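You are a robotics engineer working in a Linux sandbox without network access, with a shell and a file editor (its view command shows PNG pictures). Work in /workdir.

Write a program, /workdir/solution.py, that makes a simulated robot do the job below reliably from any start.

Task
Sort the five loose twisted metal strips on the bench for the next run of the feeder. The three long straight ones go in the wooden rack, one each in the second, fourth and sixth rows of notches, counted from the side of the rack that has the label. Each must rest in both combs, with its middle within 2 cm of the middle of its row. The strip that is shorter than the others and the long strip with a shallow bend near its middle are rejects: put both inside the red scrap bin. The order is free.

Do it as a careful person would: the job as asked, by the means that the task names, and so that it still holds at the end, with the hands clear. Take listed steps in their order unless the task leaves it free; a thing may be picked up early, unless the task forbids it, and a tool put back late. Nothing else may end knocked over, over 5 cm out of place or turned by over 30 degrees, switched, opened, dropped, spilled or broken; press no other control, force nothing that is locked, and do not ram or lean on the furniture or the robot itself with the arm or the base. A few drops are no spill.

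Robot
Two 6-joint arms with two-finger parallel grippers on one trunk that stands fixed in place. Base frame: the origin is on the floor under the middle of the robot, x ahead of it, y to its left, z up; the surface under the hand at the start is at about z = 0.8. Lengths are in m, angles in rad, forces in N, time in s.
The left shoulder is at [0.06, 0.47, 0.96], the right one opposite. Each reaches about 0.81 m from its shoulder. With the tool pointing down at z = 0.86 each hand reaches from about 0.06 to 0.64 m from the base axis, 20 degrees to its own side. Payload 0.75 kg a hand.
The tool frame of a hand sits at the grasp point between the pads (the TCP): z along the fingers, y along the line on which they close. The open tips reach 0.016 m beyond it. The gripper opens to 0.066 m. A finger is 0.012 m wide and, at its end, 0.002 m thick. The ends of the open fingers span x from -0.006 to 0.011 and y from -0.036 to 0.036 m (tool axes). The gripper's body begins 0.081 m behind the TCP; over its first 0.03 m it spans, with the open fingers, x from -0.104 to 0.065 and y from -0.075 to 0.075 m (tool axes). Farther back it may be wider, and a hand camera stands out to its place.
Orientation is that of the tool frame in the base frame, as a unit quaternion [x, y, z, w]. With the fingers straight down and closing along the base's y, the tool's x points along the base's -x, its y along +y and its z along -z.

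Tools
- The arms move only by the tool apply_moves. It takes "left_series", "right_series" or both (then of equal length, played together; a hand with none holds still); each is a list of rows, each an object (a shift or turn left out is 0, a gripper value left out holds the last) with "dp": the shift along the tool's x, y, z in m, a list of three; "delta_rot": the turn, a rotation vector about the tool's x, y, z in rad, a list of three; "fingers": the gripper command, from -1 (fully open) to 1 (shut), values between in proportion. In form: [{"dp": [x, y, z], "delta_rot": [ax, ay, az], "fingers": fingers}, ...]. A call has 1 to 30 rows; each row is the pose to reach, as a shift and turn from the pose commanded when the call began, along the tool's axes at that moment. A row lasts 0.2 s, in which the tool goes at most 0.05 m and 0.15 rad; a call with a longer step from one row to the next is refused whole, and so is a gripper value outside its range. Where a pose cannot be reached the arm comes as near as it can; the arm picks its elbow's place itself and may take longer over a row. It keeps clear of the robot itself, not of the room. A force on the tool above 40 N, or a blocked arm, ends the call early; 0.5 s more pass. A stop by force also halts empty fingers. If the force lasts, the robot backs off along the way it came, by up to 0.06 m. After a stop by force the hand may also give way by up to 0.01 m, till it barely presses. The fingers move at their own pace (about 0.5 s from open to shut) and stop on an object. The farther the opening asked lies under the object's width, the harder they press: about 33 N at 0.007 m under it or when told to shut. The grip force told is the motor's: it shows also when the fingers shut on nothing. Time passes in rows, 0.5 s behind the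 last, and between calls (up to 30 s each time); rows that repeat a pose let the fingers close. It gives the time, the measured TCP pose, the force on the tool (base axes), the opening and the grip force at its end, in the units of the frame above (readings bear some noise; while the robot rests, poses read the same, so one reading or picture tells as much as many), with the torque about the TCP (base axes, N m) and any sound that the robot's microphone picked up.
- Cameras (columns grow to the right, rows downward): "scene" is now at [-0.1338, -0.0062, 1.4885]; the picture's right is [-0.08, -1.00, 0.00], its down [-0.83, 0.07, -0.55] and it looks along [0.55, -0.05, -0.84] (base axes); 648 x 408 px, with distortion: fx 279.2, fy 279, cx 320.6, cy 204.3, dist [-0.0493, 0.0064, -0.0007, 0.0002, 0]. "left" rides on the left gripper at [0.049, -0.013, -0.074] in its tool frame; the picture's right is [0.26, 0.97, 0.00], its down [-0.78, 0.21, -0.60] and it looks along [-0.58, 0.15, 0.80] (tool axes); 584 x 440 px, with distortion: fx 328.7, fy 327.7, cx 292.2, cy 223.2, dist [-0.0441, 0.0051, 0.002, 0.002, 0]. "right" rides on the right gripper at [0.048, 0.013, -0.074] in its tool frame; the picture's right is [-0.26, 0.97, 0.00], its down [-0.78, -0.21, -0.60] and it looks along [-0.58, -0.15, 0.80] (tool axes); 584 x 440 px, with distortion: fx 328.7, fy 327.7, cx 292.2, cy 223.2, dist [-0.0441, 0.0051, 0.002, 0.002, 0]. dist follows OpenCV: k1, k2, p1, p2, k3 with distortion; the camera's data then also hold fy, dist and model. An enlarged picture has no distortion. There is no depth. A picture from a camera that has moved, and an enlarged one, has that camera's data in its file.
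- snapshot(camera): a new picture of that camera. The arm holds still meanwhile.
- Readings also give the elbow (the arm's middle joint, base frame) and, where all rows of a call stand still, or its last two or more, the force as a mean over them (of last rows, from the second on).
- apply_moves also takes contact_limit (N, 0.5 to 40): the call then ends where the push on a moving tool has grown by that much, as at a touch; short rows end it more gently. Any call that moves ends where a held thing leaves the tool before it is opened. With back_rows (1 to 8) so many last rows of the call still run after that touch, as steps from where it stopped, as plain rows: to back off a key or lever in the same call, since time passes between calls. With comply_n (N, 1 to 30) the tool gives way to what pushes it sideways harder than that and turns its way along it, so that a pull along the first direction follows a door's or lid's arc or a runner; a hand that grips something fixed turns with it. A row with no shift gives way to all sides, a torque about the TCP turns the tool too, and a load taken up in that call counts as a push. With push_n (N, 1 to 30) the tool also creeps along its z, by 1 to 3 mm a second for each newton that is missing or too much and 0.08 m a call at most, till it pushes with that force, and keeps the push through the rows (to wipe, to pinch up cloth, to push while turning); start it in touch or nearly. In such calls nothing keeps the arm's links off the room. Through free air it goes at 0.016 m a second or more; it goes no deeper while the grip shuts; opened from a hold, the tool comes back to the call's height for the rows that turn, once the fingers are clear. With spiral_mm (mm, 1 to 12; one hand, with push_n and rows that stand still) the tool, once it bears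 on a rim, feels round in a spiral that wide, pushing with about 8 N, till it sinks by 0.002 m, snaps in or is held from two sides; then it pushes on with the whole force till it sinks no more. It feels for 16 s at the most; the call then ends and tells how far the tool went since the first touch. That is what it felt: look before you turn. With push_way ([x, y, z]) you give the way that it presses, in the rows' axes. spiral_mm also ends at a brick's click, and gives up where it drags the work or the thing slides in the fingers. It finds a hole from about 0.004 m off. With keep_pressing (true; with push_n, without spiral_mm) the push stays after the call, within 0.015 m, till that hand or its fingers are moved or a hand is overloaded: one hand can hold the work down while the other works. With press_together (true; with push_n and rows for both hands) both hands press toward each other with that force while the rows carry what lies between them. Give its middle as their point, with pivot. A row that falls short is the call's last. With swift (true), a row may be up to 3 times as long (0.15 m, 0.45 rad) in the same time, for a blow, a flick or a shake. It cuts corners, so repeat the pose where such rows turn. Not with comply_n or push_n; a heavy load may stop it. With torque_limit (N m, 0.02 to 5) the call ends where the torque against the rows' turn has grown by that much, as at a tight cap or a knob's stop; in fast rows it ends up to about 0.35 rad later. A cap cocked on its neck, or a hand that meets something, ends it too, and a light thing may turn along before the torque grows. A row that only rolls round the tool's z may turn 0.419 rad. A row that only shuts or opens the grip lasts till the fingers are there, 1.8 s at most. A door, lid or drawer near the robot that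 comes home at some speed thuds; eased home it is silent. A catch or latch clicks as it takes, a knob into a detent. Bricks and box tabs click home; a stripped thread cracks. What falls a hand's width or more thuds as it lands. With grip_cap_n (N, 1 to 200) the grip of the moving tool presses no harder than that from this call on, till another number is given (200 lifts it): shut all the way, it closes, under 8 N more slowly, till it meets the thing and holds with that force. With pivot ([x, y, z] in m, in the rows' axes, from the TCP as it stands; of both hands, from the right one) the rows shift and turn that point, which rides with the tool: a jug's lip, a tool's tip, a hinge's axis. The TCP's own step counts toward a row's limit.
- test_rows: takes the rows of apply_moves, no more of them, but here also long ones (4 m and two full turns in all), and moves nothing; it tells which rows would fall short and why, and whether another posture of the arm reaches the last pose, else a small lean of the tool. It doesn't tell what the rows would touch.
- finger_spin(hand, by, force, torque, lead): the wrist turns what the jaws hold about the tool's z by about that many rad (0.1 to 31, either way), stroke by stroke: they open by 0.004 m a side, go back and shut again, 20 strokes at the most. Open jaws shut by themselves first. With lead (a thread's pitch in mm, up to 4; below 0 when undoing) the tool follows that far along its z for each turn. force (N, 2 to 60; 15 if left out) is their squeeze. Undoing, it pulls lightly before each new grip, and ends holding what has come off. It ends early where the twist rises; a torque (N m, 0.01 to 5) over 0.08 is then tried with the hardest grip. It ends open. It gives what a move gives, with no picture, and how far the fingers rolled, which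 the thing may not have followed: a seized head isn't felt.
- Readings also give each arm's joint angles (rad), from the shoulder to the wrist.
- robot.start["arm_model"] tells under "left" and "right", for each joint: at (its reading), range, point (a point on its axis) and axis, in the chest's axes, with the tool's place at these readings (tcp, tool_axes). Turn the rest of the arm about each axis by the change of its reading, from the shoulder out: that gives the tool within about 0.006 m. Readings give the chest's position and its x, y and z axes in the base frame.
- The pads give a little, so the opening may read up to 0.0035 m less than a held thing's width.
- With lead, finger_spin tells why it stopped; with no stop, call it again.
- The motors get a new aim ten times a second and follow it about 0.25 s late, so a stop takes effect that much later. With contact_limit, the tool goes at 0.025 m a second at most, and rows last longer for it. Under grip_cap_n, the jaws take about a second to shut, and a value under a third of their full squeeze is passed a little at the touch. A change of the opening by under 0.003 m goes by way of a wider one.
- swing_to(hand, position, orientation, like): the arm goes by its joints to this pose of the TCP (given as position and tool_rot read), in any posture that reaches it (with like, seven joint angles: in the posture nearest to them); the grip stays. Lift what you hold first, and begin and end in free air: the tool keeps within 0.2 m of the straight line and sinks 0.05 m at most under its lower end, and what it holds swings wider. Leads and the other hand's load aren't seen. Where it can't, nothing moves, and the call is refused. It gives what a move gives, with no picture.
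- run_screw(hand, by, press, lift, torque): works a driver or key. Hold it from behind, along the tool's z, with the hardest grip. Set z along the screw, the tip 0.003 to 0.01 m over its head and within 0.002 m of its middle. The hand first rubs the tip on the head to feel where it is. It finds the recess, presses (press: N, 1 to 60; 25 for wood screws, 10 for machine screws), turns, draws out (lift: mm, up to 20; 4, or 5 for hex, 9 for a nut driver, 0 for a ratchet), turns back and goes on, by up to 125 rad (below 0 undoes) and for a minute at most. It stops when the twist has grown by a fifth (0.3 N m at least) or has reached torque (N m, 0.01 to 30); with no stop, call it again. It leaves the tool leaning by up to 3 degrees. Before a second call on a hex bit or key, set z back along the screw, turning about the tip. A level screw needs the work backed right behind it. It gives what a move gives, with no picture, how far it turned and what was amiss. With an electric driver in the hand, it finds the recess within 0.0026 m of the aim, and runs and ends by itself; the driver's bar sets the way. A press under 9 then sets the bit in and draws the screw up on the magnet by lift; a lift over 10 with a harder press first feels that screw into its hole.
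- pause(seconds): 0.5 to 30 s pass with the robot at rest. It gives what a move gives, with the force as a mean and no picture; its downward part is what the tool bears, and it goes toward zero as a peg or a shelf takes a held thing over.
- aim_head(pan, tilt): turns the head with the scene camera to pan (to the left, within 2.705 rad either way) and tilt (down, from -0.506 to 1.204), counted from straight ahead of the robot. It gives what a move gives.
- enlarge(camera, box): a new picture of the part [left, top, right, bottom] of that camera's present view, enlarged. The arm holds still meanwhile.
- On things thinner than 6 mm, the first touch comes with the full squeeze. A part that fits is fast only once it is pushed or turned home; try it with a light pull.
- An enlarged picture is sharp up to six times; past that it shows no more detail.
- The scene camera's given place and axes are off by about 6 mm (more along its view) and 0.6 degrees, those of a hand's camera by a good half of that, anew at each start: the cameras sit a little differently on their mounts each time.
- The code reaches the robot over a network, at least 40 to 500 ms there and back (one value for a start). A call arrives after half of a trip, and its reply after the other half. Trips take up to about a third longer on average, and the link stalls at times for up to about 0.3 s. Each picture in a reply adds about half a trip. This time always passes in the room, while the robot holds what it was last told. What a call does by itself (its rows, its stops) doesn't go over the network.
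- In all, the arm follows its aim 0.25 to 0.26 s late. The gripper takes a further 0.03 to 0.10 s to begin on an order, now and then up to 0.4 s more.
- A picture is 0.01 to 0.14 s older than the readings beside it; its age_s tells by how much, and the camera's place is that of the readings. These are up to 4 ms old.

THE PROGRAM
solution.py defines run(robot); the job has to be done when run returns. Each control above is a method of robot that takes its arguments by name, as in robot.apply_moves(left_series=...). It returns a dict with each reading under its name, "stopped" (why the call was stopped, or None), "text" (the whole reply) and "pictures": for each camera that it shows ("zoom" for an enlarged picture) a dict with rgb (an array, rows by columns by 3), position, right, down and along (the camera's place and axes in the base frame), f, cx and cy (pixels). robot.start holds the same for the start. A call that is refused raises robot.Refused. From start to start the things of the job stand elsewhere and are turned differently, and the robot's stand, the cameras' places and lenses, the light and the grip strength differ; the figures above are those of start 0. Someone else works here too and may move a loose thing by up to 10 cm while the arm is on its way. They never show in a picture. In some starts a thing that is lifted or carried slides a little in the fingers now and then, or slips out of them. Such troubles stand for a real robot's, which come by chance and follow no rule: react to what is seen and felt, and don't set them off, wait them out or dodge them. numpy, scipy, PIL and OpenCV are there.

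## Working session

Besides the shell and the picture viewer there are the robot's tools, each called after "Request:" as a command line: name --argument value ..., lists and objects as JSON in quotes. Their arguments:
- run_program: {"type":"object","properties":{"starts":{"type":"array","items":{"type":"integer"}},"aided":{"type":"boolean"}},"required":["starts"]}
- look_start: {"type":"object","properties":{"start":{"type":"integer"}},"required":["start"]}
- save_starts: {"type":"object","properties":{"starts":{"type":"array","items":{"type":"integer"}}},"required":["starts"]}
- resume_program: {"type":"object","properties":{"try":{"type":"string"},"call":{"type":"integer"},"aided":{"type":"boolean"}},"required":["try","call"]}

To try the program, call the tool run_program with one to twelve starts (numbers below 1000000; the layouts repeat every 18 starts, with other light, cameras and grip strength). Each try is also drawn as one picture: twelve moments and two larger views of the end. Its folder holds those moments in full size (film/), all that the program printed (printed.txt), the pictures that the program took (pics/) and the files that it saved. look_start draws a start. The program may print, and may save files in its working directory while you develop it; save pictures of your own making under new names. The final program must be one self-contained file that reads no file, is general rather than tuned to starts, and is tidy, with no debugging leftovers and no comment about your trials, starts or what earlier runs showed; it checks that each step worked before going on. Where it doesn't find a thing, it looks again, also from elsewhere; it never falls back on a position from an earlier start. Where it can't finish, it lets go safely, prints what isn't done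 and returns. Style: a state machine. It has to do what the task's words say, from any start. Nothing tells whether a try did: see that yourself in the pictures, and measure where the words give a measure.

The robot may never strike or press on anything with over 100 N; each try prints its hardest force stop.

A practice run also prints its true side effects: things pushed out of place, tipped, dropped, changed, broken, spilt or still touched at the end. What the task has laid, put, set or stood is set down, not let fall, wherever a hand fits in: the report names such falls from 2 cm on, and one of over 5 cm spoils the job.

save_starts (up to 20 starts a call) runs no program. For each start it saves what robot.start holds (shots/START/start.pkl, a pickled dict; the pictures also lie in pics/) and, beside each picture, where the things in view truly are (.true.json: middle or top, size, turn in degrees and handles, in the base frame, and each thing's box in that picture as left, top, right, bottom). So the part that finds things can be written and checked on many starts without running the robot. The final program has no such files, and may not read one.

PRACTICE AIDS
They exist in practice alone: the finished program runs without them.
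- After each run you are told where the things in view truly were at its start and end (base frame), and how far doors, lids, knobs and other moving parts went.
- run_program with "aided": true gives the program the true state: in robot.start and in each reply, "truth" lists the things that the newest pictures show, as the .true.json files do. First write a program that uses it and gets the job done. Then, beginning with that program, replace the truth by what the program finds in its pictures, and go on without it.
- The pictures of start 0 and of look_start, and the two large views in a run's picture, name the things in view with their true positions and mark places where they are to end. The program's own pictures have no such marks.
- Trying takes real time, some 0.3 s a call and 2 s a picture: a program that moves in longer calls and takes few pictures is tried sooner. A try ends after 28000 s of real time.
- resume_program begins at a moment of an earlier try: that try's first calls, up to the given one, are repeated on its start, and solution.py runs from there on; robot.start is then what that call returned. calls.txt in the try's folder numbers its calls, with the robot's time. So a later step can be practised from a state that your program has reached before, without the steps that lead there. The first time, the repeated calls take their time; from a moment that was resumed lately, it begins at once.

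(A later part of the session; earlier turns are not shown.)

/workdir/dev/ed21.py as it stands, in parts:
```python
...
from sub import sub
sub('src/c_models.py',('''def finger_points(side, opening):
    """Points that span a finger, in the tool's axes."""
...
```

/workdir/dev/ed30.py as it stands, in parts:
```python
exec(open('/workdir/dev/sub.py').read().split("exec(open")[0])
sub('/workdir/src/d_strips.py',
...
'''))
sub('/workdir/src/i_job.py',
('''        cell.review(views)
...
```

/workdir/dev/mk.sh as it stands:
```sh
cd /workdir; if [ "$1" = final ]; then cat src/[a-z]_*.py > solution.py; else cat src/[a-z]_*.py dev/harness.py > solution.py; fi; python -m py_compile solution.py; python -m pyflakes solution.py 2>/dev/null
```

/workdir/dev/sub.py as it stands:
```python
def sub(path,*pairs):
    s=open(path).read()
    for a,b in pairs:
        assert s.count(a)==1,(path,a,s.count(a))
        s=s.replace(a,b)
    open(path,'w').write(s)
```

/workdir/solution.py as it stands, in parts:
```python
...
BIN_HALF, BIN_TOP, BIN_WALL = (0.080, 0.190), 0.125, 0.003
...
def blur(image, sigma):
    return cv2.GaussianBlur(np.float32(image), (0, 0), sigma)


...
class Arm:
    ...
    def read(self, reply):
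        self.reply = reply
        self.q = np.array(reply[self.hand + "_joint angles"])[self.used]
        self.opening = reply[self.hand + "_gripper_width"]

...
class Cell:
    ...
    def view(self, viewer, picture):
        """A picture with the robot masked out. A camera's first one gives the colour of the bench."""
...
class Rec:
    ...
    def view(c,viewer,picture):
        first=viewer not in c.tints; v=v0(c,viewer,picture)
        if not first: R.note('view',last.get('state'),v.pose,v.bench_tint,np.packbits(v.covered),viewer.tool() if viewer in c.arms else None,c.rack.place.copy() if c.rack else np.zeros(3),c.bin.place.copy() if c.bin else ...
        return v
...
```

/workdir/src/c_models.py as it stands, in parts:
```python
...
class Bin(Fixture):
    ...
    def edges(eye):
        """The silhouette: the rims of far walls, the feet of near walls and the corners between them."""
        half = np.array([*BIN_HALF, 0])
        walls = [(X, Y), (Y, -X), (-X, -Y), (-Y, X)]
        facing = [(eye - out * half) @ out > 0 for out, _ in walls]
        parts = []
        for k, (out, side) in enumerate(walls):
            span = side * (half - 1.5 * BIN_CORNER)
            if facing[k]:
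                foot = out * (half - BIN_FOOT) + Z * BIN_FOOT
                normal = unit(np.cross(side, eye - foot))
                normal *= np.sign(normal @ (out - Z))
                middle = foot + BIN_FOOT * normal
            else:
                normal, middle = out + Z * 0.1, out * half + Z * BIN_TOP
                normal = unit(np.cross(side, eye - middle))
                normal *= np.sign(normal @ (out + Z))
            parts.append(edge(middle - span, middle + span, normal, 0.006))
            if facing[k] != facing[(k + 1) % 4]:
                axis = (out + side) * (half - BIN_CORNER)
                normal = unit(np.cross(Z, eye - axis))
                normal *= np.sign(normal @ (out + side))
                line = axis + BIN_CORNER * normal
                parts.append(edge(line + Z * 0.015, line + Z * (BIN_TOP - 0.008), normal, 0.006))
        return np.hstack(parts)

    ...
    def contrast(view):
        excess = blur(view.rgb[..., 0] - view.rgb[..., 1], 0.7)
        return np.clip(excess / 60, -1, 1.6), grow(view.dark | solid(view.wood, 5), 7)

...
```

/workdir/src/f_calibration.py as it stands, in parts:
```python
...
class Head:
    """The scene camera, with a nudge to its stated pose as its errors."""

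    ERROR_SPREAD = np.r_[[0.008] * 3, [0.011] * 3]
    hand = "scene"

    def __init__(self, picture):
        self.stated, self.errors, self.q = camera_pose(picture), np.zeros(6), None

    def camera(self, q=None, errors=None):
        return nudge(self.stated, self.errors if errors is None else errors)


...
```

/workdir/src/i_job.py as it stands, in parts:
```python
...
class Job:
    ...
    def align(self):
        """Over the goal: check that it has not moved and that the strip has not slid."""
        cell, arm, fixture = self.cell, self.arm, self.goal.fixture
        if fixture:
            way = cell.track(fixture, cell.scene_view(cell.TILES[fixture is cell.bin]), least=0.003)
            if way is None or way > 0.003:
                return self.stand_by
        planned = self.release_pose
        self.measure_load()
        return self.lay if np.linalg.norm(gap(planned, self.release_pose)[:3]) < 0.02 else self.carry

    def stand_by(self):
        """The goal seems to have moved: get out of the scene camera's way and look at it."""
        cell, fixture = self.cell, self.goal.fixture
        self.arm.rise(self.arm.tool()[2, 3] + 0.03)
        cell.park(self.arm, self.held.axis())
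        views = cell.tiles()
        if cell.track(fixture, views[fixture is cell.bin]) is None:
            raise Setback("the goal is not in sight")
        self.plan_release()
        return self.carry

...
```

```bash
cd /workdir && for s in 29 27 21; do grep "check " runs/018_start$s/trace.txt | sed 's/ *check //; s/sight//' | tr '\n' '|'; echo; done; cut -c1-200 runs/018_start21/trace.txt | grep -v "check " | sed -n 4,32p
```

```text
MOVED 0.87 m0.27 slide82 rims1.4| 0.90 m0.45 slide0 rims0.2| 0.70 m0.41 slide0 rims0.2|MOVED 0.92 m0.35 slide42 rims6.0| 0.81 m0.46 slide0 rims0.1| 0.78 m0.46 slide0 rims0.1|MOVED 1.00 m0.37 slide40 rims0.2| 1.00 m0.47 slide0 rims0.2| 0.96 m0.45 slide0 rims0.3| 0.97 m0.46 slide0 rims0.2| 0.85 m0.43 slide0 rims0.2| 0.83 m0.49 slide0 rims0.1| 0.71 m0.48 slide0 rims0.2|
 0.95 m0.48 slide0 rims0.1| 0.81 m0.46 slide0 rims0.5|MOVED 0.90 m0.31 slide38 rims5.4| 0.99 m0.47 slide0 rims0.2| 0.93 m0.47 slide0 rims0.2| 1.00 m0.47 slide2 rims0.6| 0.96 m0.45 slide2 rims0.7| 0.99 m0.46 slide0 rims0.2| 0.88 m0.44 slide0 rims0.2| 0.96 m0.46 slide0 rims0.1| 0.81 m0.44 slide0 rims0.4|
 0.95 m0.48 slide0 rims0.2| 0.83 m0.47 slide0 rims0.1| 0.80 m0.50 slide0 rims0.5| 0.66 m0.49 slide0 rims0.5|MOVED 1.00 m0.36 slide80 rims0.8| 1.00 m0.49 slide2 rims0.7| 0.96 m0.48 slide2 rims0.9| 0.99 m0.47 slide0 rims0.2| 0.94 m0.45 slide0 rims0.2| 0.90 m0.50 slide0 rims0.7| 0.73 m0.49 slide0 rims0.4|
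85 119s c3 choose sho(312,95,809 y84.7 p-0) l BinGoal lean[0 0] h[-69.4  -2.4   8.8] y2 m0.48 Tsh(310,93,809 y84) 
85 182s c5 approach sho(313,95,808 y84.6 p0) l BinGoal lean[0 0] h[-72.8  -2.9   9. ] y2 m0.45 Tsh(310,93,809 y84) 
   end miss [-0.7  1.7 -1.5] [ 0.3  0.2 -0.1] F [-8.9, 9.1, 3.1]
97 194s c0 grasp w7.3 h[-74.5  -1.9   7.1] y2.1 p0.2 
102 194s c3 lift w7.3 h[-74.9  -1.7   7.2] y0.8 p-0.1 m0.44 sho(311,97,832 y85.5 p1) Tsh(308,96,833 y85) 
106 203s c0 carry  
107 203s c4 align w7.8 h[-74.9  -1.8   7.5] y0.8 p-0.4 m0.50 sho(627,112,953 y90.0 p0) Tsh(625,111,953 y89) rel lean[31  0] z829 
   end miss [0.4 0.1 0.7] [0.1 0.  0. ] F [7.3, -4.0, 4.4]
113 232s c0 lay sho(624,112,826 y90.3 p0) m0.43 Tsh(628,110,813 y89) 
127 258s c6 check_bin sho(630,112,813 y89.5 p0) Tsh(628,110,813 y89) 
134 258s c4 survey str(260,-337,809 y90.2 p0) str(393,-374,809 y90.1 p0) str(463,-379,809 y90.3 p0) ben(401,80,809 y82.8 p-0) R[] B1 
138 258s c4 choose ben(401,80,809 y82.8 p-0) l BinGoal lean[  4 -27] h[-18.4  -3.7  23.9] y9 m0.42 Tbe(408,78,809 y82) 
138 287s c5 approach ben(402,80,808 y82.6 p0) l BinGoal lean[  3 -27] h[-21.4  -4.   25.3] y9 m0.38 Tbe(408,78,809 y82) 
   end miss [-0.6 -0.6 -0.5] [-0.   0.3 -0.1] F [-13.0, 10.8, 2.9]
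155 300s c0 grasp w5.4 h[-21.1  -3.2  24.7] y8.8 p-31.4 
160 300s c3 lift w5.4 h[-21.7  -3.5  23.1] y9.0 p-28.9 m0.45 ben(402,79,838 y81.6 p-2) Tbe(408,77,838 y82) 
164 308s c0 carry  
165 308s c4 align w5.3 h[-19.9  -2.6  25.8] y8.0 p-32.7 m0.49 ben(620,83,975 y91.9 p3) Tbe(625,81,979 y91) rel lean[ 21 -28] z844 
   STOP stopped in row 4 (left hand): the force on the tool passed its limit at 40 N (the readings are from after the stop); the commanded pose is now the measured one
171 315s c0 lay ben(402,80,808 y82.6 p0) m0.49 Tsh(628,110,813 y89) !! the left arm stopped: stopped in row 4 (left hand): the force on the t
172 316s c0 recover  
173 316s c0 rise  
173 316s c3 lift w5.3 h[-19.3  -3.6  22.9] y8.4 p-32.1 m0.44 ben(616,85,1019 y89.7 p-0) Tbe(622,82,1021 y89) 
177 324s c0 carry  
179 324s c3 align w5.3 h[-18.3  -2.3  25.4] y8.1 p-32.4 m0.50 ben(622,82,959 y90.4 p2) Tbe(627,79,962 y89) rel lean[ 19 -27] z844 
   end miss [ 0.9 -0.6 -2.2] [-0.2 -0.6 -0.3] F [8.0, -4.3, 10.3]
185 360s c0 lay ben(617,81,839 y90.0 p-0) m0.45 Tbe(621,77,813 y88) 
203 384s c10 check_bin sho(639,112,813 y89.2 p0) ben(613,78,813 y88.3 p0) Tsh(638,110,813 y89) Tbe(621,77,813 y88) 
208 384s c4 survey str(260,-337,809 y90.2 p0) str(393,-374,809 y90.1 p0) str(463,-379,809 y90.3 p0) R[] B2 
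```

```bash
cd /workdir && cat dev/m5.py
```

```text
exec(open('/workdir/dev/lib.py').read())
run=sys.argv[1]; A=views(run); log=load(run)
for a in sys.argv[2:]:
  vi,e=map(int,a.split(':'))
  v=[v for v in A if v.index>=vi and v.cam=='left'][0]
  ri=max(i for i in range(v.index) if 'left_position' in log[i][2] and log[i][0]!='snapshot')
  for si in range(v.index,e+1):
    n,k,r=log[si]
    if n!='apply_moves': continue
    T=v.tool@invert(toolpose(log[ri][2],'left'))@toolpose(r,'left')
    print(si,len(k['left_series']),(T[:3,3]*1e3).round(),'F',r['left_force'],r['left_wrist_torque'],'w',r['left_gripper_width'],np.array(r['left_joint angles'])[[1,3,4,5]],'STOP' if r['stopped'] else '')
    if r['stopped']:
      for n,p in zip('rail mid bracket camera wrist fingers'.split(),BODY_PARTS+[np.vstack([finger_points(s,.007) for s in(-1,1)])]):
        L=v.bin.local(carry(T,p))*1e3; L[:,0]*=np.sign(v.bin.pose[0,0])
        d=np.hypot(np.maximum(np.abs(L[:,0]+78.5)-1.5,0),np.maximum(L[:,2]-125,0))
        print('   ',n,'near wall',d.min().round(1),L[d.argmin()].round())
```

```bash
cd /workdir && OMP_NUM_THREADS=1 python dev/m5.py 018_start21 165:173 179:192; grep -n "calibrate" runs/018_start21/trace.txt
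```

```text
171 4 [613. 113. 992.] F [-24.4, 13.3, -8.6] [-0.25, -0.23, 0.08] w 0.0053 [0.777 0.728 0.297 1.086] STOP
    rail near wall 95.9 [-55.  93. 218.]
    mid near wall 117.7 [-17. 108. 226.]
    bracket near wall 161.0 [-15.  51. 274.]
    camera near wall 110.2 [ -1. 128. 205.]
    wrist near wall 135.3 [-24. 117. 249.]
    fingers near wall 108.2 [ -2.  75. 203.]
172 2 [ 611.  114. 1029.] F [-31.6, 17.2, -11.5] [-0.18, -0.22, 0.08] w 0.0053 [0.792 0.583 0.281 1.203] 
185 5 [610. 112. 972.] F [23.3, -13.4, -0.7] [-0.14, -0.38, 0.1] w 0.0053 [0.822 0.689 0.293 1.136] 
186 5 [611. 110. 988.] F [19.5, -11.4, -0.9] [0.25, 0.27, -0.1] w 0.0053 [0.812 0.668 0.307 1.138] 
187 3 [611. 112. 984.] F [32.4, -16.8, 5.0] [0.08, 0.32, -0.08] w 0.0053 [0.81  0.682 0.295 1.131] 
188 4 [611. 112. 989.] F [-8.3, 5.0, -10.0] [-0.07, -0.35, 0.08] w 0.0053 [0.812 0.661 0.295 1.148] 
189 3 [611. 112. 989.] F [14.2, -7.5, 0.9] [0.21, 0.15, -0.07] w 0.0053 [0.81  0.663 0.295 1.147] 
190 3 [611. 111. 989.] F [12.1, -7.5, 0.9] [0.06, -0.06, 0.05] w 0.0053 [0.808 0.67  0.302 1.14 ] 
191 14 [614. 112. 851.] F [5.8, -3.5, 6.8] [0.28, 0.24, -0.08] w 0.0052 [0.881 0.991 0.396 0.784] 
192 4 [613. 110. 851.] F [25.1, -13.6, -6.0] [0.11, -0.01, -0.03] w 0.0052 [0.876 1.002 0.4   0.771] 
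2:12 119s c17 calibrate off rack [3.5 1.8] bin [2.  1.9] 
```

View /workdir/runs/018_start21/film.png

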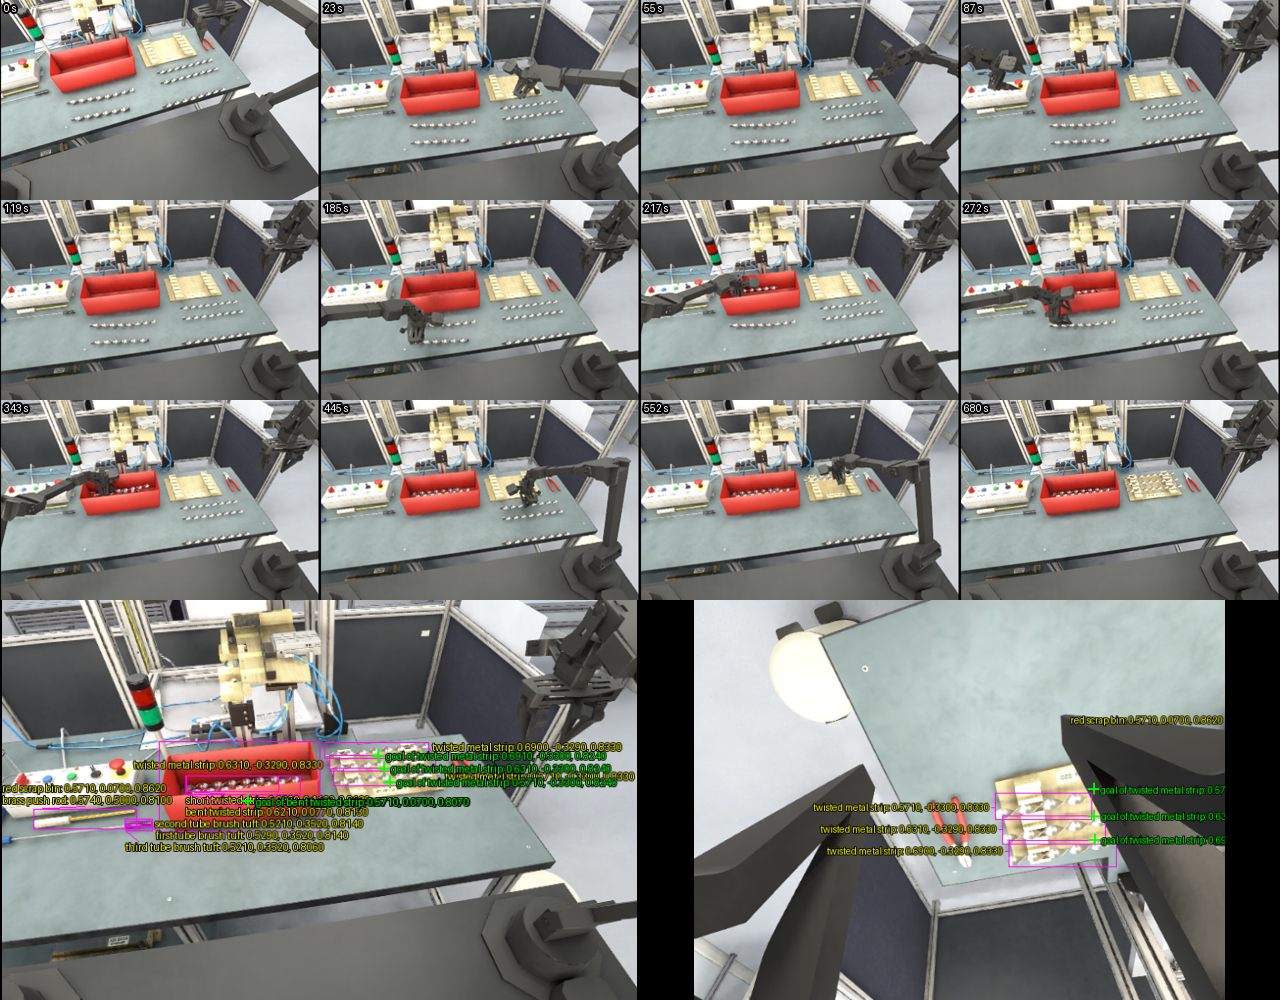

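```bash
cd /workdir && sh dev/mk.sh final; python - <<'EOF'
import ast,collections,re
src=open('solution.py').read(); t=ast.parse(src)
uses=collections.Counter(); defs=[]
for n in ast.walk(t):
    if isinstance(n,ast.Name):
        (uses.update([n.id]) if isinstance(n.ctx,ast.Load) else defs.append(n.id))
    if isinstance(n,ast.Attribute):
        (uses.update([n.attr]) if isinstance(n.ctx,ast.Load) else defs.append(n.attr))
    if isinstance(n,(ast.FunctionDef,ast.ClassDef)): defs.append(n.name)
    if isinstance(n,ast.alias): defs.append(n.asname or n.name)
print('unused',sorted({d for d in defs if not uses[d]}))
for f in ast.walk(t):
    if isinstance(f,ast.FunctionDef):
        names={n.id for n in ast.walk(f) if isinstance(n,ast.Name) and isinstance(n.ctx,ast.Load)}
        st={n.id for n in ast.walk(f) if isinstance(n,ast.Name) and isinstance(n.ctx,ast.Store)}
        u=[a.arg for a in f.args.args if a.arg not in names and a.arg!='self']+[s for s in st-names if s!='_']
        if u: print(f.name,u)
print(re.findall(r'.*#.*',src))
EOF
python -m pycodestyle --version; python -m pylint --version
```

```text
unused ['_', '__init__']
camera ['q']
align ['arm']
['# ---------------------------------------------------------------- geometry', '# ---------------------------------------------------------------- pictures', '# ---------------------------------------------------------------- fitting outlines', '# ---------------------------------------------------------------- rack, bin, feeder and gripper', "# The gripper's body in the tool's axes: rail, rail's middle, bracket, camera and wrist.", '# ---------------------------------------------------------------- strips', '    # Likely sizes of the six parts of a change (see changed).', '# ----------------------------------------------------------------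 arms', '# ---------------------------------------------------------------- calibration', '# ---------------------------------------------------------------- planning', '# ---------------------------------------------------------------- the bench as the robot knows it', '    # Pictures', '    # Rack, bin and feeder', '    # Strips', '# ---------------------------------------------------------------- the state machine']
python3.13: No module named pycodestyle
python3.13: No module named pylint
```

```bash
cd /workdir && python - <<'EOF'
exec(open('/workdir/dev/sub.py').read().split("exec(open")[0])
sub('src/i_job.py',('''        cell, arm, fixture = self.cell, self.arm, self.goal.fixture
''','''        cell, fixture = self.cell, self.goal.fixture
'''))
sub('src/c_models.py',('''                normal, middle = out + Z * 0.1, out * half + Z * BIN_TOP
''','''                middle = out * half + Z * BIN_TOP
'''),('''        excess = blur(view.rgb[..., 0] - view.rgb[..., 1], 0.7)
        return np.clip(excess / 60''','''        redness = blur(view.rgb[..., 0] - view.rgb[..., 1], 0.7)
        return np.clip(redness / 60'''))
sub('src/f_calibration.py',('''    hand = "scene"
''',''))
EOF
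grep -n "\.hand\b" src/*.py | grep -v "self.hand\|arm.hand"; sh dev/mk.sh; tail -2 solution.py; python -c "
import random; random.seed(5)
for l in (3,9,16,17,0,4,7,10,12,13,14,15): print(18*random.randrange(200,55000)+l,end=', ')"
```

```text
    except Exception: print(_tb.format_exc()[-1500:])
    finally: _pk.dump(R.log,open('log.pkl','wb')); print('picks',J.picks,'time',R.t)
738399, 304929, 878650, 426545, 941634, 818086, 876409, 772768, 628860, 37813, 552884, 918969, 
```

Request:
run_program --starts '[738399,304929,878650,426545,941634,818086,876409,772768,628860,37813,552884,918969]'

```text
start 738399: the program ran to its end; ended at 628 s after 260 calls; force stops 0; side effects: none; picture: runs/019_start738399/film.png
truly, at the start (base frame, m): twisted metal strip middle [0.46, -0.38, 0.809], turned -90.0 degrees; sixth rack groove top [0.69, -0.33, 0.824], turned -90.0 degrees; twisted metal strip middle [0.39, -0.375, 0.809], turned -90.0 degrees; fourth rack groove top [0.63, -0.33, 0.824], turned -90.0 degrees; twisted metal strip middle [0.257, -0.338, 0.809], turned -90.0 degrees; second rack groove top [0.57, -0.33, 0.824], turned -90.0 degrees; short twisted strip middle [0.31, 0.093, 0.809], turned -96.0 degrees; red scrap bin middle [0.57, 0.07, 0.862], turned 0.0 degrees; bent twisted strip middle [0.408, 0.078, 0.809], turned -98.0 degrees; second tube brush tuft middle [0.521, 0.352, 0.814], slid to -0.0 (shut 0.0, open 0.002); first tube brush tuft middle [0.529, 0.352, 0.814], slid to -0.0 (shut 0.0, open 0.002); third tube brush tuft middle [0.521, 0.352, 0.806], slid to -0.0 (shut 0.0, open 0.002); brass push rod middle [0.574, 0.5, 0.81], turned -89.0 degrees; red emergency stop middle [0.678, 0.408, 0.892], slid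 to 0.0 (shut 0.0, open 0.008); black lift switch middle [0.678, 0.475, 0.876], turned to 0.0 degrees (shut 0.0, open 60.0); green feed button middle [0.678, 0.54, 0.87], slid to -0.0 (shut 0.0, open 0.005)
truly, at the end (base frame, m): twisted metal strip middle [0.691, -0.331, 0.833], turned -90.0 degrees; sixth rack groove top [0.69, -0.33, 0.824], turned -90.0 degrees; twisted metal strip middle [0.63, -0.33, 0.833], turned -90.0 degrees; fourth rack groove top [0.63, -0.33, 0.824], turned -90.0 degrees; twisted metal strip middle [0.57, -0.33, 0.833], turned -90.0 degrees; second rack groove top [0.57, -0.33, 0.824], turned -90.0 degrees; short twisted strip middle [0.63, 0.112, 0.813], turned -90.0 degrees; red scrap bin middle [0.57, 0.07, 0.862], turned 0.0 degrees; bent twisted strip middle [0.612, 0.079, 0.82], turned -100.0 degrees; second tube brush tuft middle [0.521, 0.352, 0.814], slid to -0.0 (shut 0.0, open 0.002); first tube brush tuft middle [0.529, 0.352, 0.814], slid to -0.0 (shut 0.0, open 0.002); third tube brush tuft middle [0.521, 0.352, 0.806], slid to -0.0 (shut 0.0, open 0.002); marker pen middle [0.34, 0.75, 0.809], turned -90.0 degrees
truly, parts that move: second tube brush tuft slides from 0 (shut) to 2 (open) mm: -0 at the start, -0 to -0 on the way, -0 at the end; first tube brush tuft slides from 0 (shut) to 2 (open) mm: -0 at the start, -0 to -0 on the way, -0 at the end; third tube brush tuft slides from 0 (shut) to 2 (open) mm: -0 at the start, -0 to -0 on the way, -0 at the end; red emergency stop slides from 0 (shut) to 8 (open) mm: 0 at the start, 0 to 0 on the way, 0 at the end; black lift switch turns from 0 (shut) to 60 (open) degrees: 0 at the start, 0 to 0 on the way, 0 at the end; green feed button slides from 0 (shut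) to 5 (open) mm: -0 at the start, -0 to -0 on the way, -0 at the end; blue reset button slides from 0 (shut) to 5 (open) mm: -0 at the start, -0 to -0 on the way, -0 at the end; wooden strip lift slides from 0 (shut) to 50 (open) mm: -0 at the start, -0 to -0 on the way, -0 at the end
Done: three strips are racked, two are in the bin.
picks 5 time 621.2

start 304929: the program ran to its end; ended at 614 s after 274 calls; force stops 0; side effects: none; picture: runs/019_start304929/film.png
truly, at the start (base frame, m): twisted metal strip middle [0.474, -0.33, 0.809], turned -90.0 degrees; sixth rack groove top [0.69, -0.28, 0.824], turned -90.0 degrees; twisted metal strip middle [0.364, -0.326, 0.809], turned -90.0 degrees; fourth rack groove top [0.63, -0.28, 0.824], turned -90.0 degrees; twisted metal strip middle [0.304, -0.313, 0.809], turned -90.0 degrees; second rack groove top [0.57, -0.28, 0.824], turned -90.0 degrees; short twisted strip middle [0.275, 0.195, 0.809], turned 102.0 degrees; red scrap bin middle [0.587, 0.127, 0.862], turned 164.0 degrees; bent twisted strip middle [0.406, 0.089, 0.809], turned 82.0 degrees; second tube brush tuft middle [0.521, 0.402, 0.814], slid to -0.0 (shut 0.0, open 0.002); first tube brush tuft middle [0.529, 0.402, 0.814], slid to -0.0 (shut 0.0, open 0.002); third tube brush tuft middle [0.521, 0.402, 0.806], slid to -0.0 (shut 0.0, open 0.002)
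truly, at the end (base frame, m): twisted metal strip middle [0.69, -0.279, 0.833], turned -90.0 degrees; sixth rack groove top [0.691, -0.28, 0.824], turned -90.0 degrees; twisted metal strip middle [0.63, -0.28, 0.833], turned -90.0 degrees; fourth rack groove top [0.631, -0.28, 0.824], turned -90.0 degrees; twisted metal strip middle [0.57, -0.278, 0.833], turned -90.0 degrees; second rack groove top [0.571, -0.28, 0.824], turned -90.0 degrees; short twisted strip middle [0.645, 0.125, 0.813], turned 73.0 degrees; red scrap bin middle [0.587, 0.127, 0.862], turned 164.0 degrees; bent twisted strip middle [0.648, 0.125, 0.821], turned 74.0 degrees; second tube brush tuft middle [0.521, 0.402, 0.814], slid to -0.0 (shut 0.0, open 0.002); first tube brush tuft middle [0.529, 0.402, 0.814], slid to -0.0 (shut 0.0, open 0.002); third tube brush tuft middle [0.521, 0.402, 0.806], slid to -0.0 (shut 0.0, open 0.002); fourth tube brush tuft middle [0.529, 0.402, 0.806], slid to -0.0 (shut 0.0, open 0.002)
truly, parts that move: second tube brush tuft slides from 0 (shut) to 2 (open) mm: -0 at the start, -0 to -0 on the way, -0 at the end; first tube brush tuft slides from 0 (shut) to 2 (open) mm: -0 at the start, -0 to -0 on the way, -0 at the end; third tube brush tuft slides from 0 (shut) to 2 (open) mm: -0 at the start, -0 to -0 on the way, -0 at the end; red emergency stop slides from 0 (shut) to 8 (open) mm: 0 at the start, 0 to 0 on the way, 0 at the end; black lift switch turns from 0 (shut) to 60 (open) degrees: 0 at the start, 0 to 0 on the way, 0 at the end; green feed button slides from 0 (shut) to 5 (open) mm: -0 at the start, -0 to -0 on the way, -0 at the end; fourth tube brush tuft slides from 0 (shut) to 2 (open) mm: -0 at the start, -0 to -0 on the way, -0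 at the end; wooden strip lift slides from 0 (shut) to 50 (open) mm: -0 at the start, -0 to -0 on the way, -0 at the end
Done: three strips are racked, two are in the bin.
picks 5 time 607.3

start 878650: the program ran to its end; ended at 562 s after 257 calls; force stops 0; side effects: none; picture: runs/019_start878650/film.png
truly, at the start (base frame, m): twisted metal strip middle [0.475, -0.378, 0.809], turned -90.0 degrees; sixth rack groove top [0.69, -0.33, 0.824], turned -90.0 degrees; twisted metal strip middle [0.361, -0.383, 0.809], turned -90.0 degrees; fourth rack groove top [0.63, -0.33, 0.824], turned -90.0 degrees; twisted metal strip middle [0.293, -0.379, 0.809], turned -90.0 degrees; second rack groove top [0.57, -0.33, 0.824], turned -90.0 degrees; short twisted strip middle [0.293, 0.028, 0.809], turned -98.0 degrees; red scrap bin middle [0.57, 0.07, 0.862], turned 0.0 degrees; bent twisted strip middle [0.408, 0.079, 0.809], turned -93.0 degrees; second tube brush tuft middle [0.521, 0.352, 0.814], slid to -0.0 (shut 0.0, open 0.002); first tube brush tuft middle [0.529, 0.352, 0.814], slid to -0.0 (shut 0.0, open 0.002); third tube brush tuft middle [0.521, 0.352, 0.806], slid to -0.0 (shut 0.0, open 0.002); brass push rod middle [0.574, 0.5, 0.81], turned -89.0 degrees; marker pen middle [0.34, 0.75, 0.809], turned -90.0 degrees
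truly, at the end (base frame, m): twisted metal strip middle [0.69, -0.331, 0.833], turned -91.0 degrees; sixth rack groove top [0.691, -0.33, 0.824], turned -90.0 degrees; twisted metal strip middle [0.63, -0.332, 0.833], turned -90.0 degrees; fourth rack groove top [0.631, -0.33, 0.824], turned -90.0 degrees; twisted metal strip middle [0.57, -0.331, 0.833], turned -90.0 degrees; second rack groove top [0.571, -0.329, 0.824], turned -90.0 degrees; short twisted strip middle [0.634, 0.113, 0.813], turned -91.0 degrees; red scrap bin middle [0.568, 0.069, 0.862], turned 0.0 degrees; bent twisted strip middle [0.617, 0.078, 0.813], turned -93.0 degrees; second tube brush tuft middle [0.521, 0.352, 0.814], slid to -0.0 (shut 0.0, open 0.002); first tube brush tuft middle [0.529, 0.352, 0.814], slid to -0.0 (shut 0.0, open 0.002); third tube brush tuft middle [0.521, 0.352, 0.806], slid to -0.0 (shut 0.0, open 0.002); fourth tube brush tuft middle [0.529, 0.352, 0.806], slid to -0.0 (shut 0.0, open 0.002); marker pen middle [0.34, 0.75, 0.809], turned -90.0 degrees; brass push rod middle [0.574, 0.5, 0.81], turned -89.0 degrees
truly, parts that move: second tube brush tuft slides from 0 (shut) to 2 (open) mm: -0 at the start, -0 to -0 on the way, -0 at the end; first tube brush tuft slides from 0 (shut) to 2 (open) mm: -0 at the start, -0 to -0 on the way, -0 at the end; third tube brush tuft slides from 0 (shut) to 2 (open) mm: -0 at the start, -0 to -0 on the way, -0 at the end; red emergency stop slides from 0 (shut) to 8 (open) mm: 0 at the start, 0 to 0 on the way, 0 at the end; black lift switch turns from 0 (shut) to 60 (open) degrees: 0 at the start, 0 to 0 on the way, 0 at the end; green feed button slides from 0 (shut) to 5 (open) mm: -0 at the start, -0 to -0 on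 the way, -0 at the end; fourth tube brush tuft slides from 0 (shut) to 2 (open) mm: -0 at the start, -0 to -0 on the way, -0 at the end; wooden strip lift slides from 0 (shut) to 50 (open) mm: -0 at the start, -0 to -0 on the way, -0 at the end
Done: three strips are racked, two are in the bin.
picks 5 time 556.4

start 426545: the program ran to its end; ended at 1185 s after 586 calls; force stops 1, the hardest at 40 N; side effects: none; picture: runs/019_start426545/film.png
truly, at the start (base frame, m): twisted metal strip middle [0.41, -0.38, 0.809], turned -90.0 degrees; sixth rack groove top [0.64, -0.33, 0.824], turned -90.0 degrees; twisted metal strip middle [0.316, -0.38, 0.809], turned -90.0 degrees; fourth rack groove top [0.58, -0.33, 0.824], turned -90.0 degrees; twisted metal strip middle [0.278, -0.376, 0.809], turned -90.0 degrees; second rack groove top [0.52, -0.33, 0.824], turned -90.0 degrees; short twisted strip middle [0.297, 0.057, 0.809], turned -98.0 degrees; red scrap bin middle [0.534, 0.043, 0.862], turned 2.0 degrees; bent twisted strip middle [0.384, 0.014, 0.809], turned 83.0 degrees; second tube brush tuft middle [0.471, 0.352, 0.814], slid to -0.0 (shut 0.0, open 0.002); first tube brush tuft middle [0.479, 0.352, 0.814], slid to -0.0 (shut 0.0, open 0.002); third tube brush tuft middle [0.471, 0.352, 0.806], slid to -0.0 (shut 0.0, open 0.002); brass push rod middle [0.524, 0.5, 0.81], turned -89.0 degrees; red emergency stop middle [0.628, 0.408, 0.892], slid to 0.0 (shut 0.0, open 0.008); black lift switch middle [0.628, 0.475, 0.876], turned to 0.0 degrees (shut 0.0, open 60.0); green feed button middle [0.628, 0.54, 0.87], slid to -0.0 (shut 0.0, open 0.005)
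truly, at the end (base frame, m): twisted metal strip middle [0.629, -0.334, 0.833], turned -91.0 degrees; sixth rack groove top [0.629, -0.331, 0.824], turned -91.0 degrees; twisted metal strip middle [0.569, -0.331, 0.833], turned 89.0 degrees; fourth rack groove top [0.569, -0.33, 0.824], turned -91.0 degrees; twisted metal strip middle [0.51, -0.33, 0.833], turned -91.0 degrees; second rack groove top [0.509, -0.329, 0.824], turned -91.0 degrees; short twisted strip middle [0.598, 0.081, 0.813], turned -87.0 degrees; red scrap bin middle [0.534, 0.043, 0.862], turned 2.0 degrees; bent twisted strip middle [0.576, 0.05, 0.813], turned 92.0 degrees; second tube brush tuft middle [0.471, 0.352, 0.814], slid to -0.0 (shut 0.0, open 0.002); first tube brush tuft middle [0.479, 0.352, 0.814], slid to -0.0 (shut 0.0, open 0.002); third tube brush tuft middle [0.471, 0.352, 0.806], slid to -0.0 (shut 0.0, open 0.002); brass push rod middle [0.524, 0.5, 0.81], turned -89.0 degrees; red emergency stop middle [0.628, 0.408, 0.892], slid to 0.0 (shut 0.0, open 0.008); black lift switch middle [0.628, 0.475, 0.876], turned to 0.0 degrees (shut 0.0, open 60.0); green feed button middle [0.628, 0.54, 0.87], slid to -0.0 (shut 0.0, open 0.005)
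truly, parts that move: second tube brush tuft slides from 0 (shut) to 2 (open) mm: -0 at the start, -0 to -0 on the way, -0 at the end; first tube brush tuft slides from 0 (shut) to 2 (open) mm: -0 at the start, -0 to -0 on the way, -0 at the end; third tube brush tuft slides from 0 (shut) to 2 (open) mm: -0 at the start, -0 to -0 on the way, -0 at the end; red emergency stop slides from 0 (shut) to 8 (open) mm: 0 at the start, 0 to 0 on the way, 0 at the end; black lift switch turns from 0 (shut) to 60 (open) degrees: 0 at the start, 0 to 0 on the way, 0 at the end; green feed button slides from 0 (shut) to 5 (open) mm: -0 at the start, -0 to -0 on the way, -0 at the end; black pusher bar slides from 0 (shut) to 68 (open) mm: 0 at the start, 0 to 0 on the way, 0 at the end; wooden strip lift slides from 0 (shut) to 50 (open) mm: -0 at the start, -0 to -0 on the way, -0 at the end
grasp: the right arm stopped: stopped in row 1 (right hand): the force on the tool passed its limit at 40 N (the readings are from after the stop); the commanded pose is now the measured one
Done: three strips are racked, two are in the bin.
picks 12 time 1181.5

start 941634: the program ran to its end; ended at 897 s after 399 calls; force stops 0; side effects: none; picture: runs/019_start941634/film.png
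truly, at the start (base frame, m): twisted metal strip middle [0.44, -0.373, 0.809], turned -90.0 degrees; sixth rack groove top [0.64, -0.33, 0.824], turned -90.0 degrees; twisted metal strip middle [0.334, -0.383, 0.809], turned -90.0 degrees; fourth rack groove top [0.58, -0.33, 0.824], turned -90.0 degrees; twisted metal strip middle [0.218, -0.349, 0.809], turned -90.0 degrees; second rack groove top [0.52, -0.33, 0.824], turned -90.0 degrees; short twisted strip middle [0.244, 0.092, 0.809], turned 84.0 degrees; red scrap bin middle [0.532, 0.068, 0.862], turned -170.0 degrees; bent twisted strip middle [0.364, 0.035, 0.809], turned -95.0 degrees; second tube brush tuft middle [0.471, 0.352, 0.814], slid to -0.0 (shut 0.0, open 0.002); first tube brush tuft middle [0.479, 0.352, 0.814], slid to -0.0 (shut 0.0, open 0.002); third tube brush tuft middle [0.471, 0.352, 0.806], slid to -0.0 (shut 0.0, open 0.002); brass push rod middle [0.524, 0.5, 0.81], turned -89.0 degrees; red emergency stop middle [0.628, 0.408, 0.892], slid to 0.0 (shut 0.0, open 0.008); black lift switch middle [0.628, 0.475, 0.876], turned to 0.0 degrees (shut 0.0, open 60.0); green feed button middle [0.628, 0.54, 0.87], slid to -0.0 (shut 0.0, open 0.005)
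truly, at the end (base frame, m): twisted metal strip middle [0.633, -0.331, 0.833], turned -90.0 degrees; sixth rack groove top [0.633, -0.331, 0.824], turned -91.0 degrees; twisted metal strip middle [0.572, -0.331, 0.833], turned 89.0 degrees; fourth rack groove top [0.573, -0.33, 0.824], turned -91.0 degrees; twisted metal strip middle [0.512, -0.331, 0.833], turned -90.0 degrees; second rack groove top [0.513, -0.33, 0.824], turned -91.0 degrees; short twisted strip middle [0.575, 0.114, 0.813], turned 92.0 degrees; red scrap bin middle [0.532, 0.068, 0.862], turned -170.0 degrees; bent twisted strip middle [0.599, 0.081, 0.82], turned -83.0 degrees; second tube brush tuft middle [0.471, 0.352, 0.814], slid to -0.0 (shut 0.0, open 0.002); first tube brush tuft middle [0.479, 0.352, 0.814], slid to -0.0 (shut 0.0, open 0.002); third tube brush tuft middle [0.471, 0.352, 0.806], slid to -0.0 (shut 0.0, open 0.002); fourth tube brush tuft middle [0.479, 0.352, 0.806], slid to -0.0 (shut 0.0, open 0.002); brass push rod middle [0.524, 0.5, 0.81], turned -89.0 degrees; red emergency stop middle [0.628, 0.408, 0.892], slid to 0.0 (shut 0.0, open 0.008); black lift switch middle [0.628, 0.475, 0.876], turned to 0.0 degrees (shut 0.0, open 60.0)
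truly, parts that move: second tube brush tuft slides from 0 (shut) to 2 (open) mm: -0 at the start, -0 to -0 on the way, -0 at the end; first tube brush tuft slides from 0 (shut) to 2 (open) mm: -0 at the start, -0 to -0 on the way, -0 at the end; third tube brush tuft slides from 0 (shut) to 2 (open) mm: -0 at the start, -0 to -0 on the way, -0 at the end; red emergency stop slides from 0 (shut) to 8 (open) mm: 0 at the start, 0 to 0 on the way, 0 at the end; black lift switch turns from 0 (shut) to 60 (open) degrees: 0 at the start, 0 to 0 on the way, 0 at the end; green feed button slides from 0 (shut) to 5 (open) mm: -0 at the start, -0 to -0 on the way, -0 at the end; black pusher bar slides from 0 (shut) to 68 (open) mm: 0 at the start, 0 to 0 on the way, 0 at the end; fourth tube brush tuft slides from 0 (shut) to 2 (open) mm: -0 at the start, -0 to -0 on the way, -0 at the end
Done: three strips are racked, two are in the bin.
picks 8 time 890.1

start 818086: the program ran to its end; ended at 497 s after 245 calls; force stops 0; side effects: none; picture: runs/019_start818086/film.png
truly, at the start (base frame, m): twisted metal strip middle [0.438, -0.36, 0.809], turned -90.0 degrees; sixth rack groove top [0.64, -0.33, 0.824], turned -90.0 degrees; twisted metal strip middle [0.313, -0.356, 0.809], turned -90.0 degrees; fourth rack groove top [0.58, -0.33, 0.824], turned -90.0 degrees; twisted metal strip middle [0.247, -0.345, 0.809], turned -90.0 degrees; second rack groove top [0.52, -0.33, 0.824], turned -90.0 degrees; short twisted strip middle [0.231, 0.027, 0.809], turned 92.0 degrees; red scrap bin middle [0.52, 0.07, 0.862], turned 0.0 degrees; bent twisted strip middle [0.372, -0.022, 0.809], turned 78.0 degrees; first tube brush tuft middle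 [0.479, 0.352, 0.814], slid to -0.0 (shut 0.0, open 0.002); third tube brush tuft middle [0.471, 0.352, 0.806], slid to -0.0 (shut 0.0, open 0.002); brass push rod middle [0.524, 0.5, 0.81], turned -89.0 degrees; red emergency stop middle [0.628, 0.408, 0.892], slid to 0.0 (shut 0.0, open 0.008); black lift switch middle [0.628, 0.475, 0.876], turned to 0.0 degrees (shut 0.0, open 60.0); green feed button middle [0.628, 0.54, 0.87], slid to -0.0 (shut 0.0, open 0.005); marker pen middle [0.29, 0.75, 0.809], turned -90.0 degrees
truly, at the end (base frame, m): twisted metal strip middle [0.644, -0.329, 0.833], turned -90.0 degrees; sixth rack groove top [0.643, -0.33, 0.824], turned -90.0 degrees; twisted metal strip middle [0.582, -0.33, 0.833], turned -90.0 degrees; fourth rack groove top [0.583, -0.33, 0.824], turned -90.0 degrees; twisted metal strip middle [0.522, -0.327, 0.833], turned -90.0 degrees; second rack groove top [0.523, -0.329, 0.824], turned -90.0 degrees; short twisted strip middle [0.551, 0.108, 0.813], turned 90.0 degrees; red scrap bin middle [0.52, 0.07, 0.862], turned 0.0 degrees; bent twisted strip middle [0.533, 0.077, 0.813], turned 94.0 degrees; second tube brush tuft middle [0.471, 0.352, 0.814], slid to -0.0 (shut 0.0, open 0.002); first tube brush tuft middle [0.479, 0.352, 0.814], slid to -0.0 (shut 0.0, open 0.002); third tube brush tuft middle [0.471, 0.352, 0.806], slid to -0.0 (shut 0.0, open 0.002); brass push rod middle [0.524, 0.5, 0.81], turned -89.0 degrees; red emergency stop middle [0.628, 0.408, 0.892], slid to 0.0 (shut 0.0, open 0.008); black lift switch middle [0.628, 0.475, 0.876], turned to 0.0 degrees (shut 0.0, open 60.0); marker pen middle [0.29, 0.75, 0.809], turned -90.0 degrees
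truly, parts that move: first tube brush tuft slides from 0 (shut) to 2 (open) mm: -0 at the start, -0 to -0 on the way, -0 at the end; third tube brush tuft slides from 0 (shut) to 2 (open) mm: -0 at the start, -0 to -0 on the way, -0 at the end; red emergency stop slides from 0 (shut) to 8 (open) mm: 0 at the start, 0 to 0 on the way, 0 at the end; black lift switch turns from 0 (shut) to 60 (open) degrees: 0 at the start, 0 to 0 on the way, 0 at the end; green feed button slides from 0 (shut) to 5 (open) mm: -0 at the start, -0 to -0 on the way, -0 at the end; second tube brush tuft slides from 0 (shut) to 2 (open) mm: -0 at the start, -0 to -0 on the way, -0 at the end; black pusher bar slides from 0 (shut) to 68 (open) mm: 0 at the start, 0 to 0 on the way, 0 at the end; fourth tube brush tuft slides from 0 (shut) to 2 (open) mm: -0 at the start, -0 to -0 on the way, -0 at the end
Done: three strips are racked, two are in the bin.
picks 5 time 493.1

start 876409: the program ran to its end; ended at 584 s after 262 calls; force stops 0; side effects: none; picture: runs/019_start876409/film.png
truly, at the start (base frame, m): twisted metal strip middle [0.449, -0.336, 0.809], turned -90.0 degrees; sixth rack groove top [0.69, -0.28, 0.824], turned -90.0 degrees; twisted metal strip middle [0.373, -0.327, 0.809], turned -90.0 degrees; fourth rack groove top [0.63, -0.28, 0.824], turned -90.0 degrees; twisted metal strip middle [0.278, -0.298, 0.809], turned -90.0 degrees; second rack groove top [0.57, -0.28, 0.824], turned -90.0 degrees; short twisted strip middle [0.313, 0.136, 0.809], turned 67.0 degrees; red scrap bin middle [0.57, 0.12, 0.862], turned 0.0 degrees; bent twisted strip middle [0.428, 0.144, 0.809], turned 86.0 degrees; second tube brush tuft middle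 [0.521, 0.402, 0.814], slid to -0.0 (shut 0.0, open 0.002); first tube brush tuft middle [0.529, 0.402, 0.814], slid to -0.0 (shut 0.0, open 0.002); third tube brush tuft middle [0.521, 0.402, 0.806], slid to -0.0 (shut 0.0, open 0.002); red emergency stop middle [0.678, 0.458, 0.892], slid to 0.0 (shut 0.0, open 0.008); brass push rod middle [0.574, 0.55, 0.81], turned -89.0 degrees; black lift switch middle [0.678, 0.525, 0.876], turned to 0.0 degrees (shut 0.0, open 60.0); green feed button middle [0.678, 0.59, 0.87], slid to -0.0 (shut 0.0, open 0.005)
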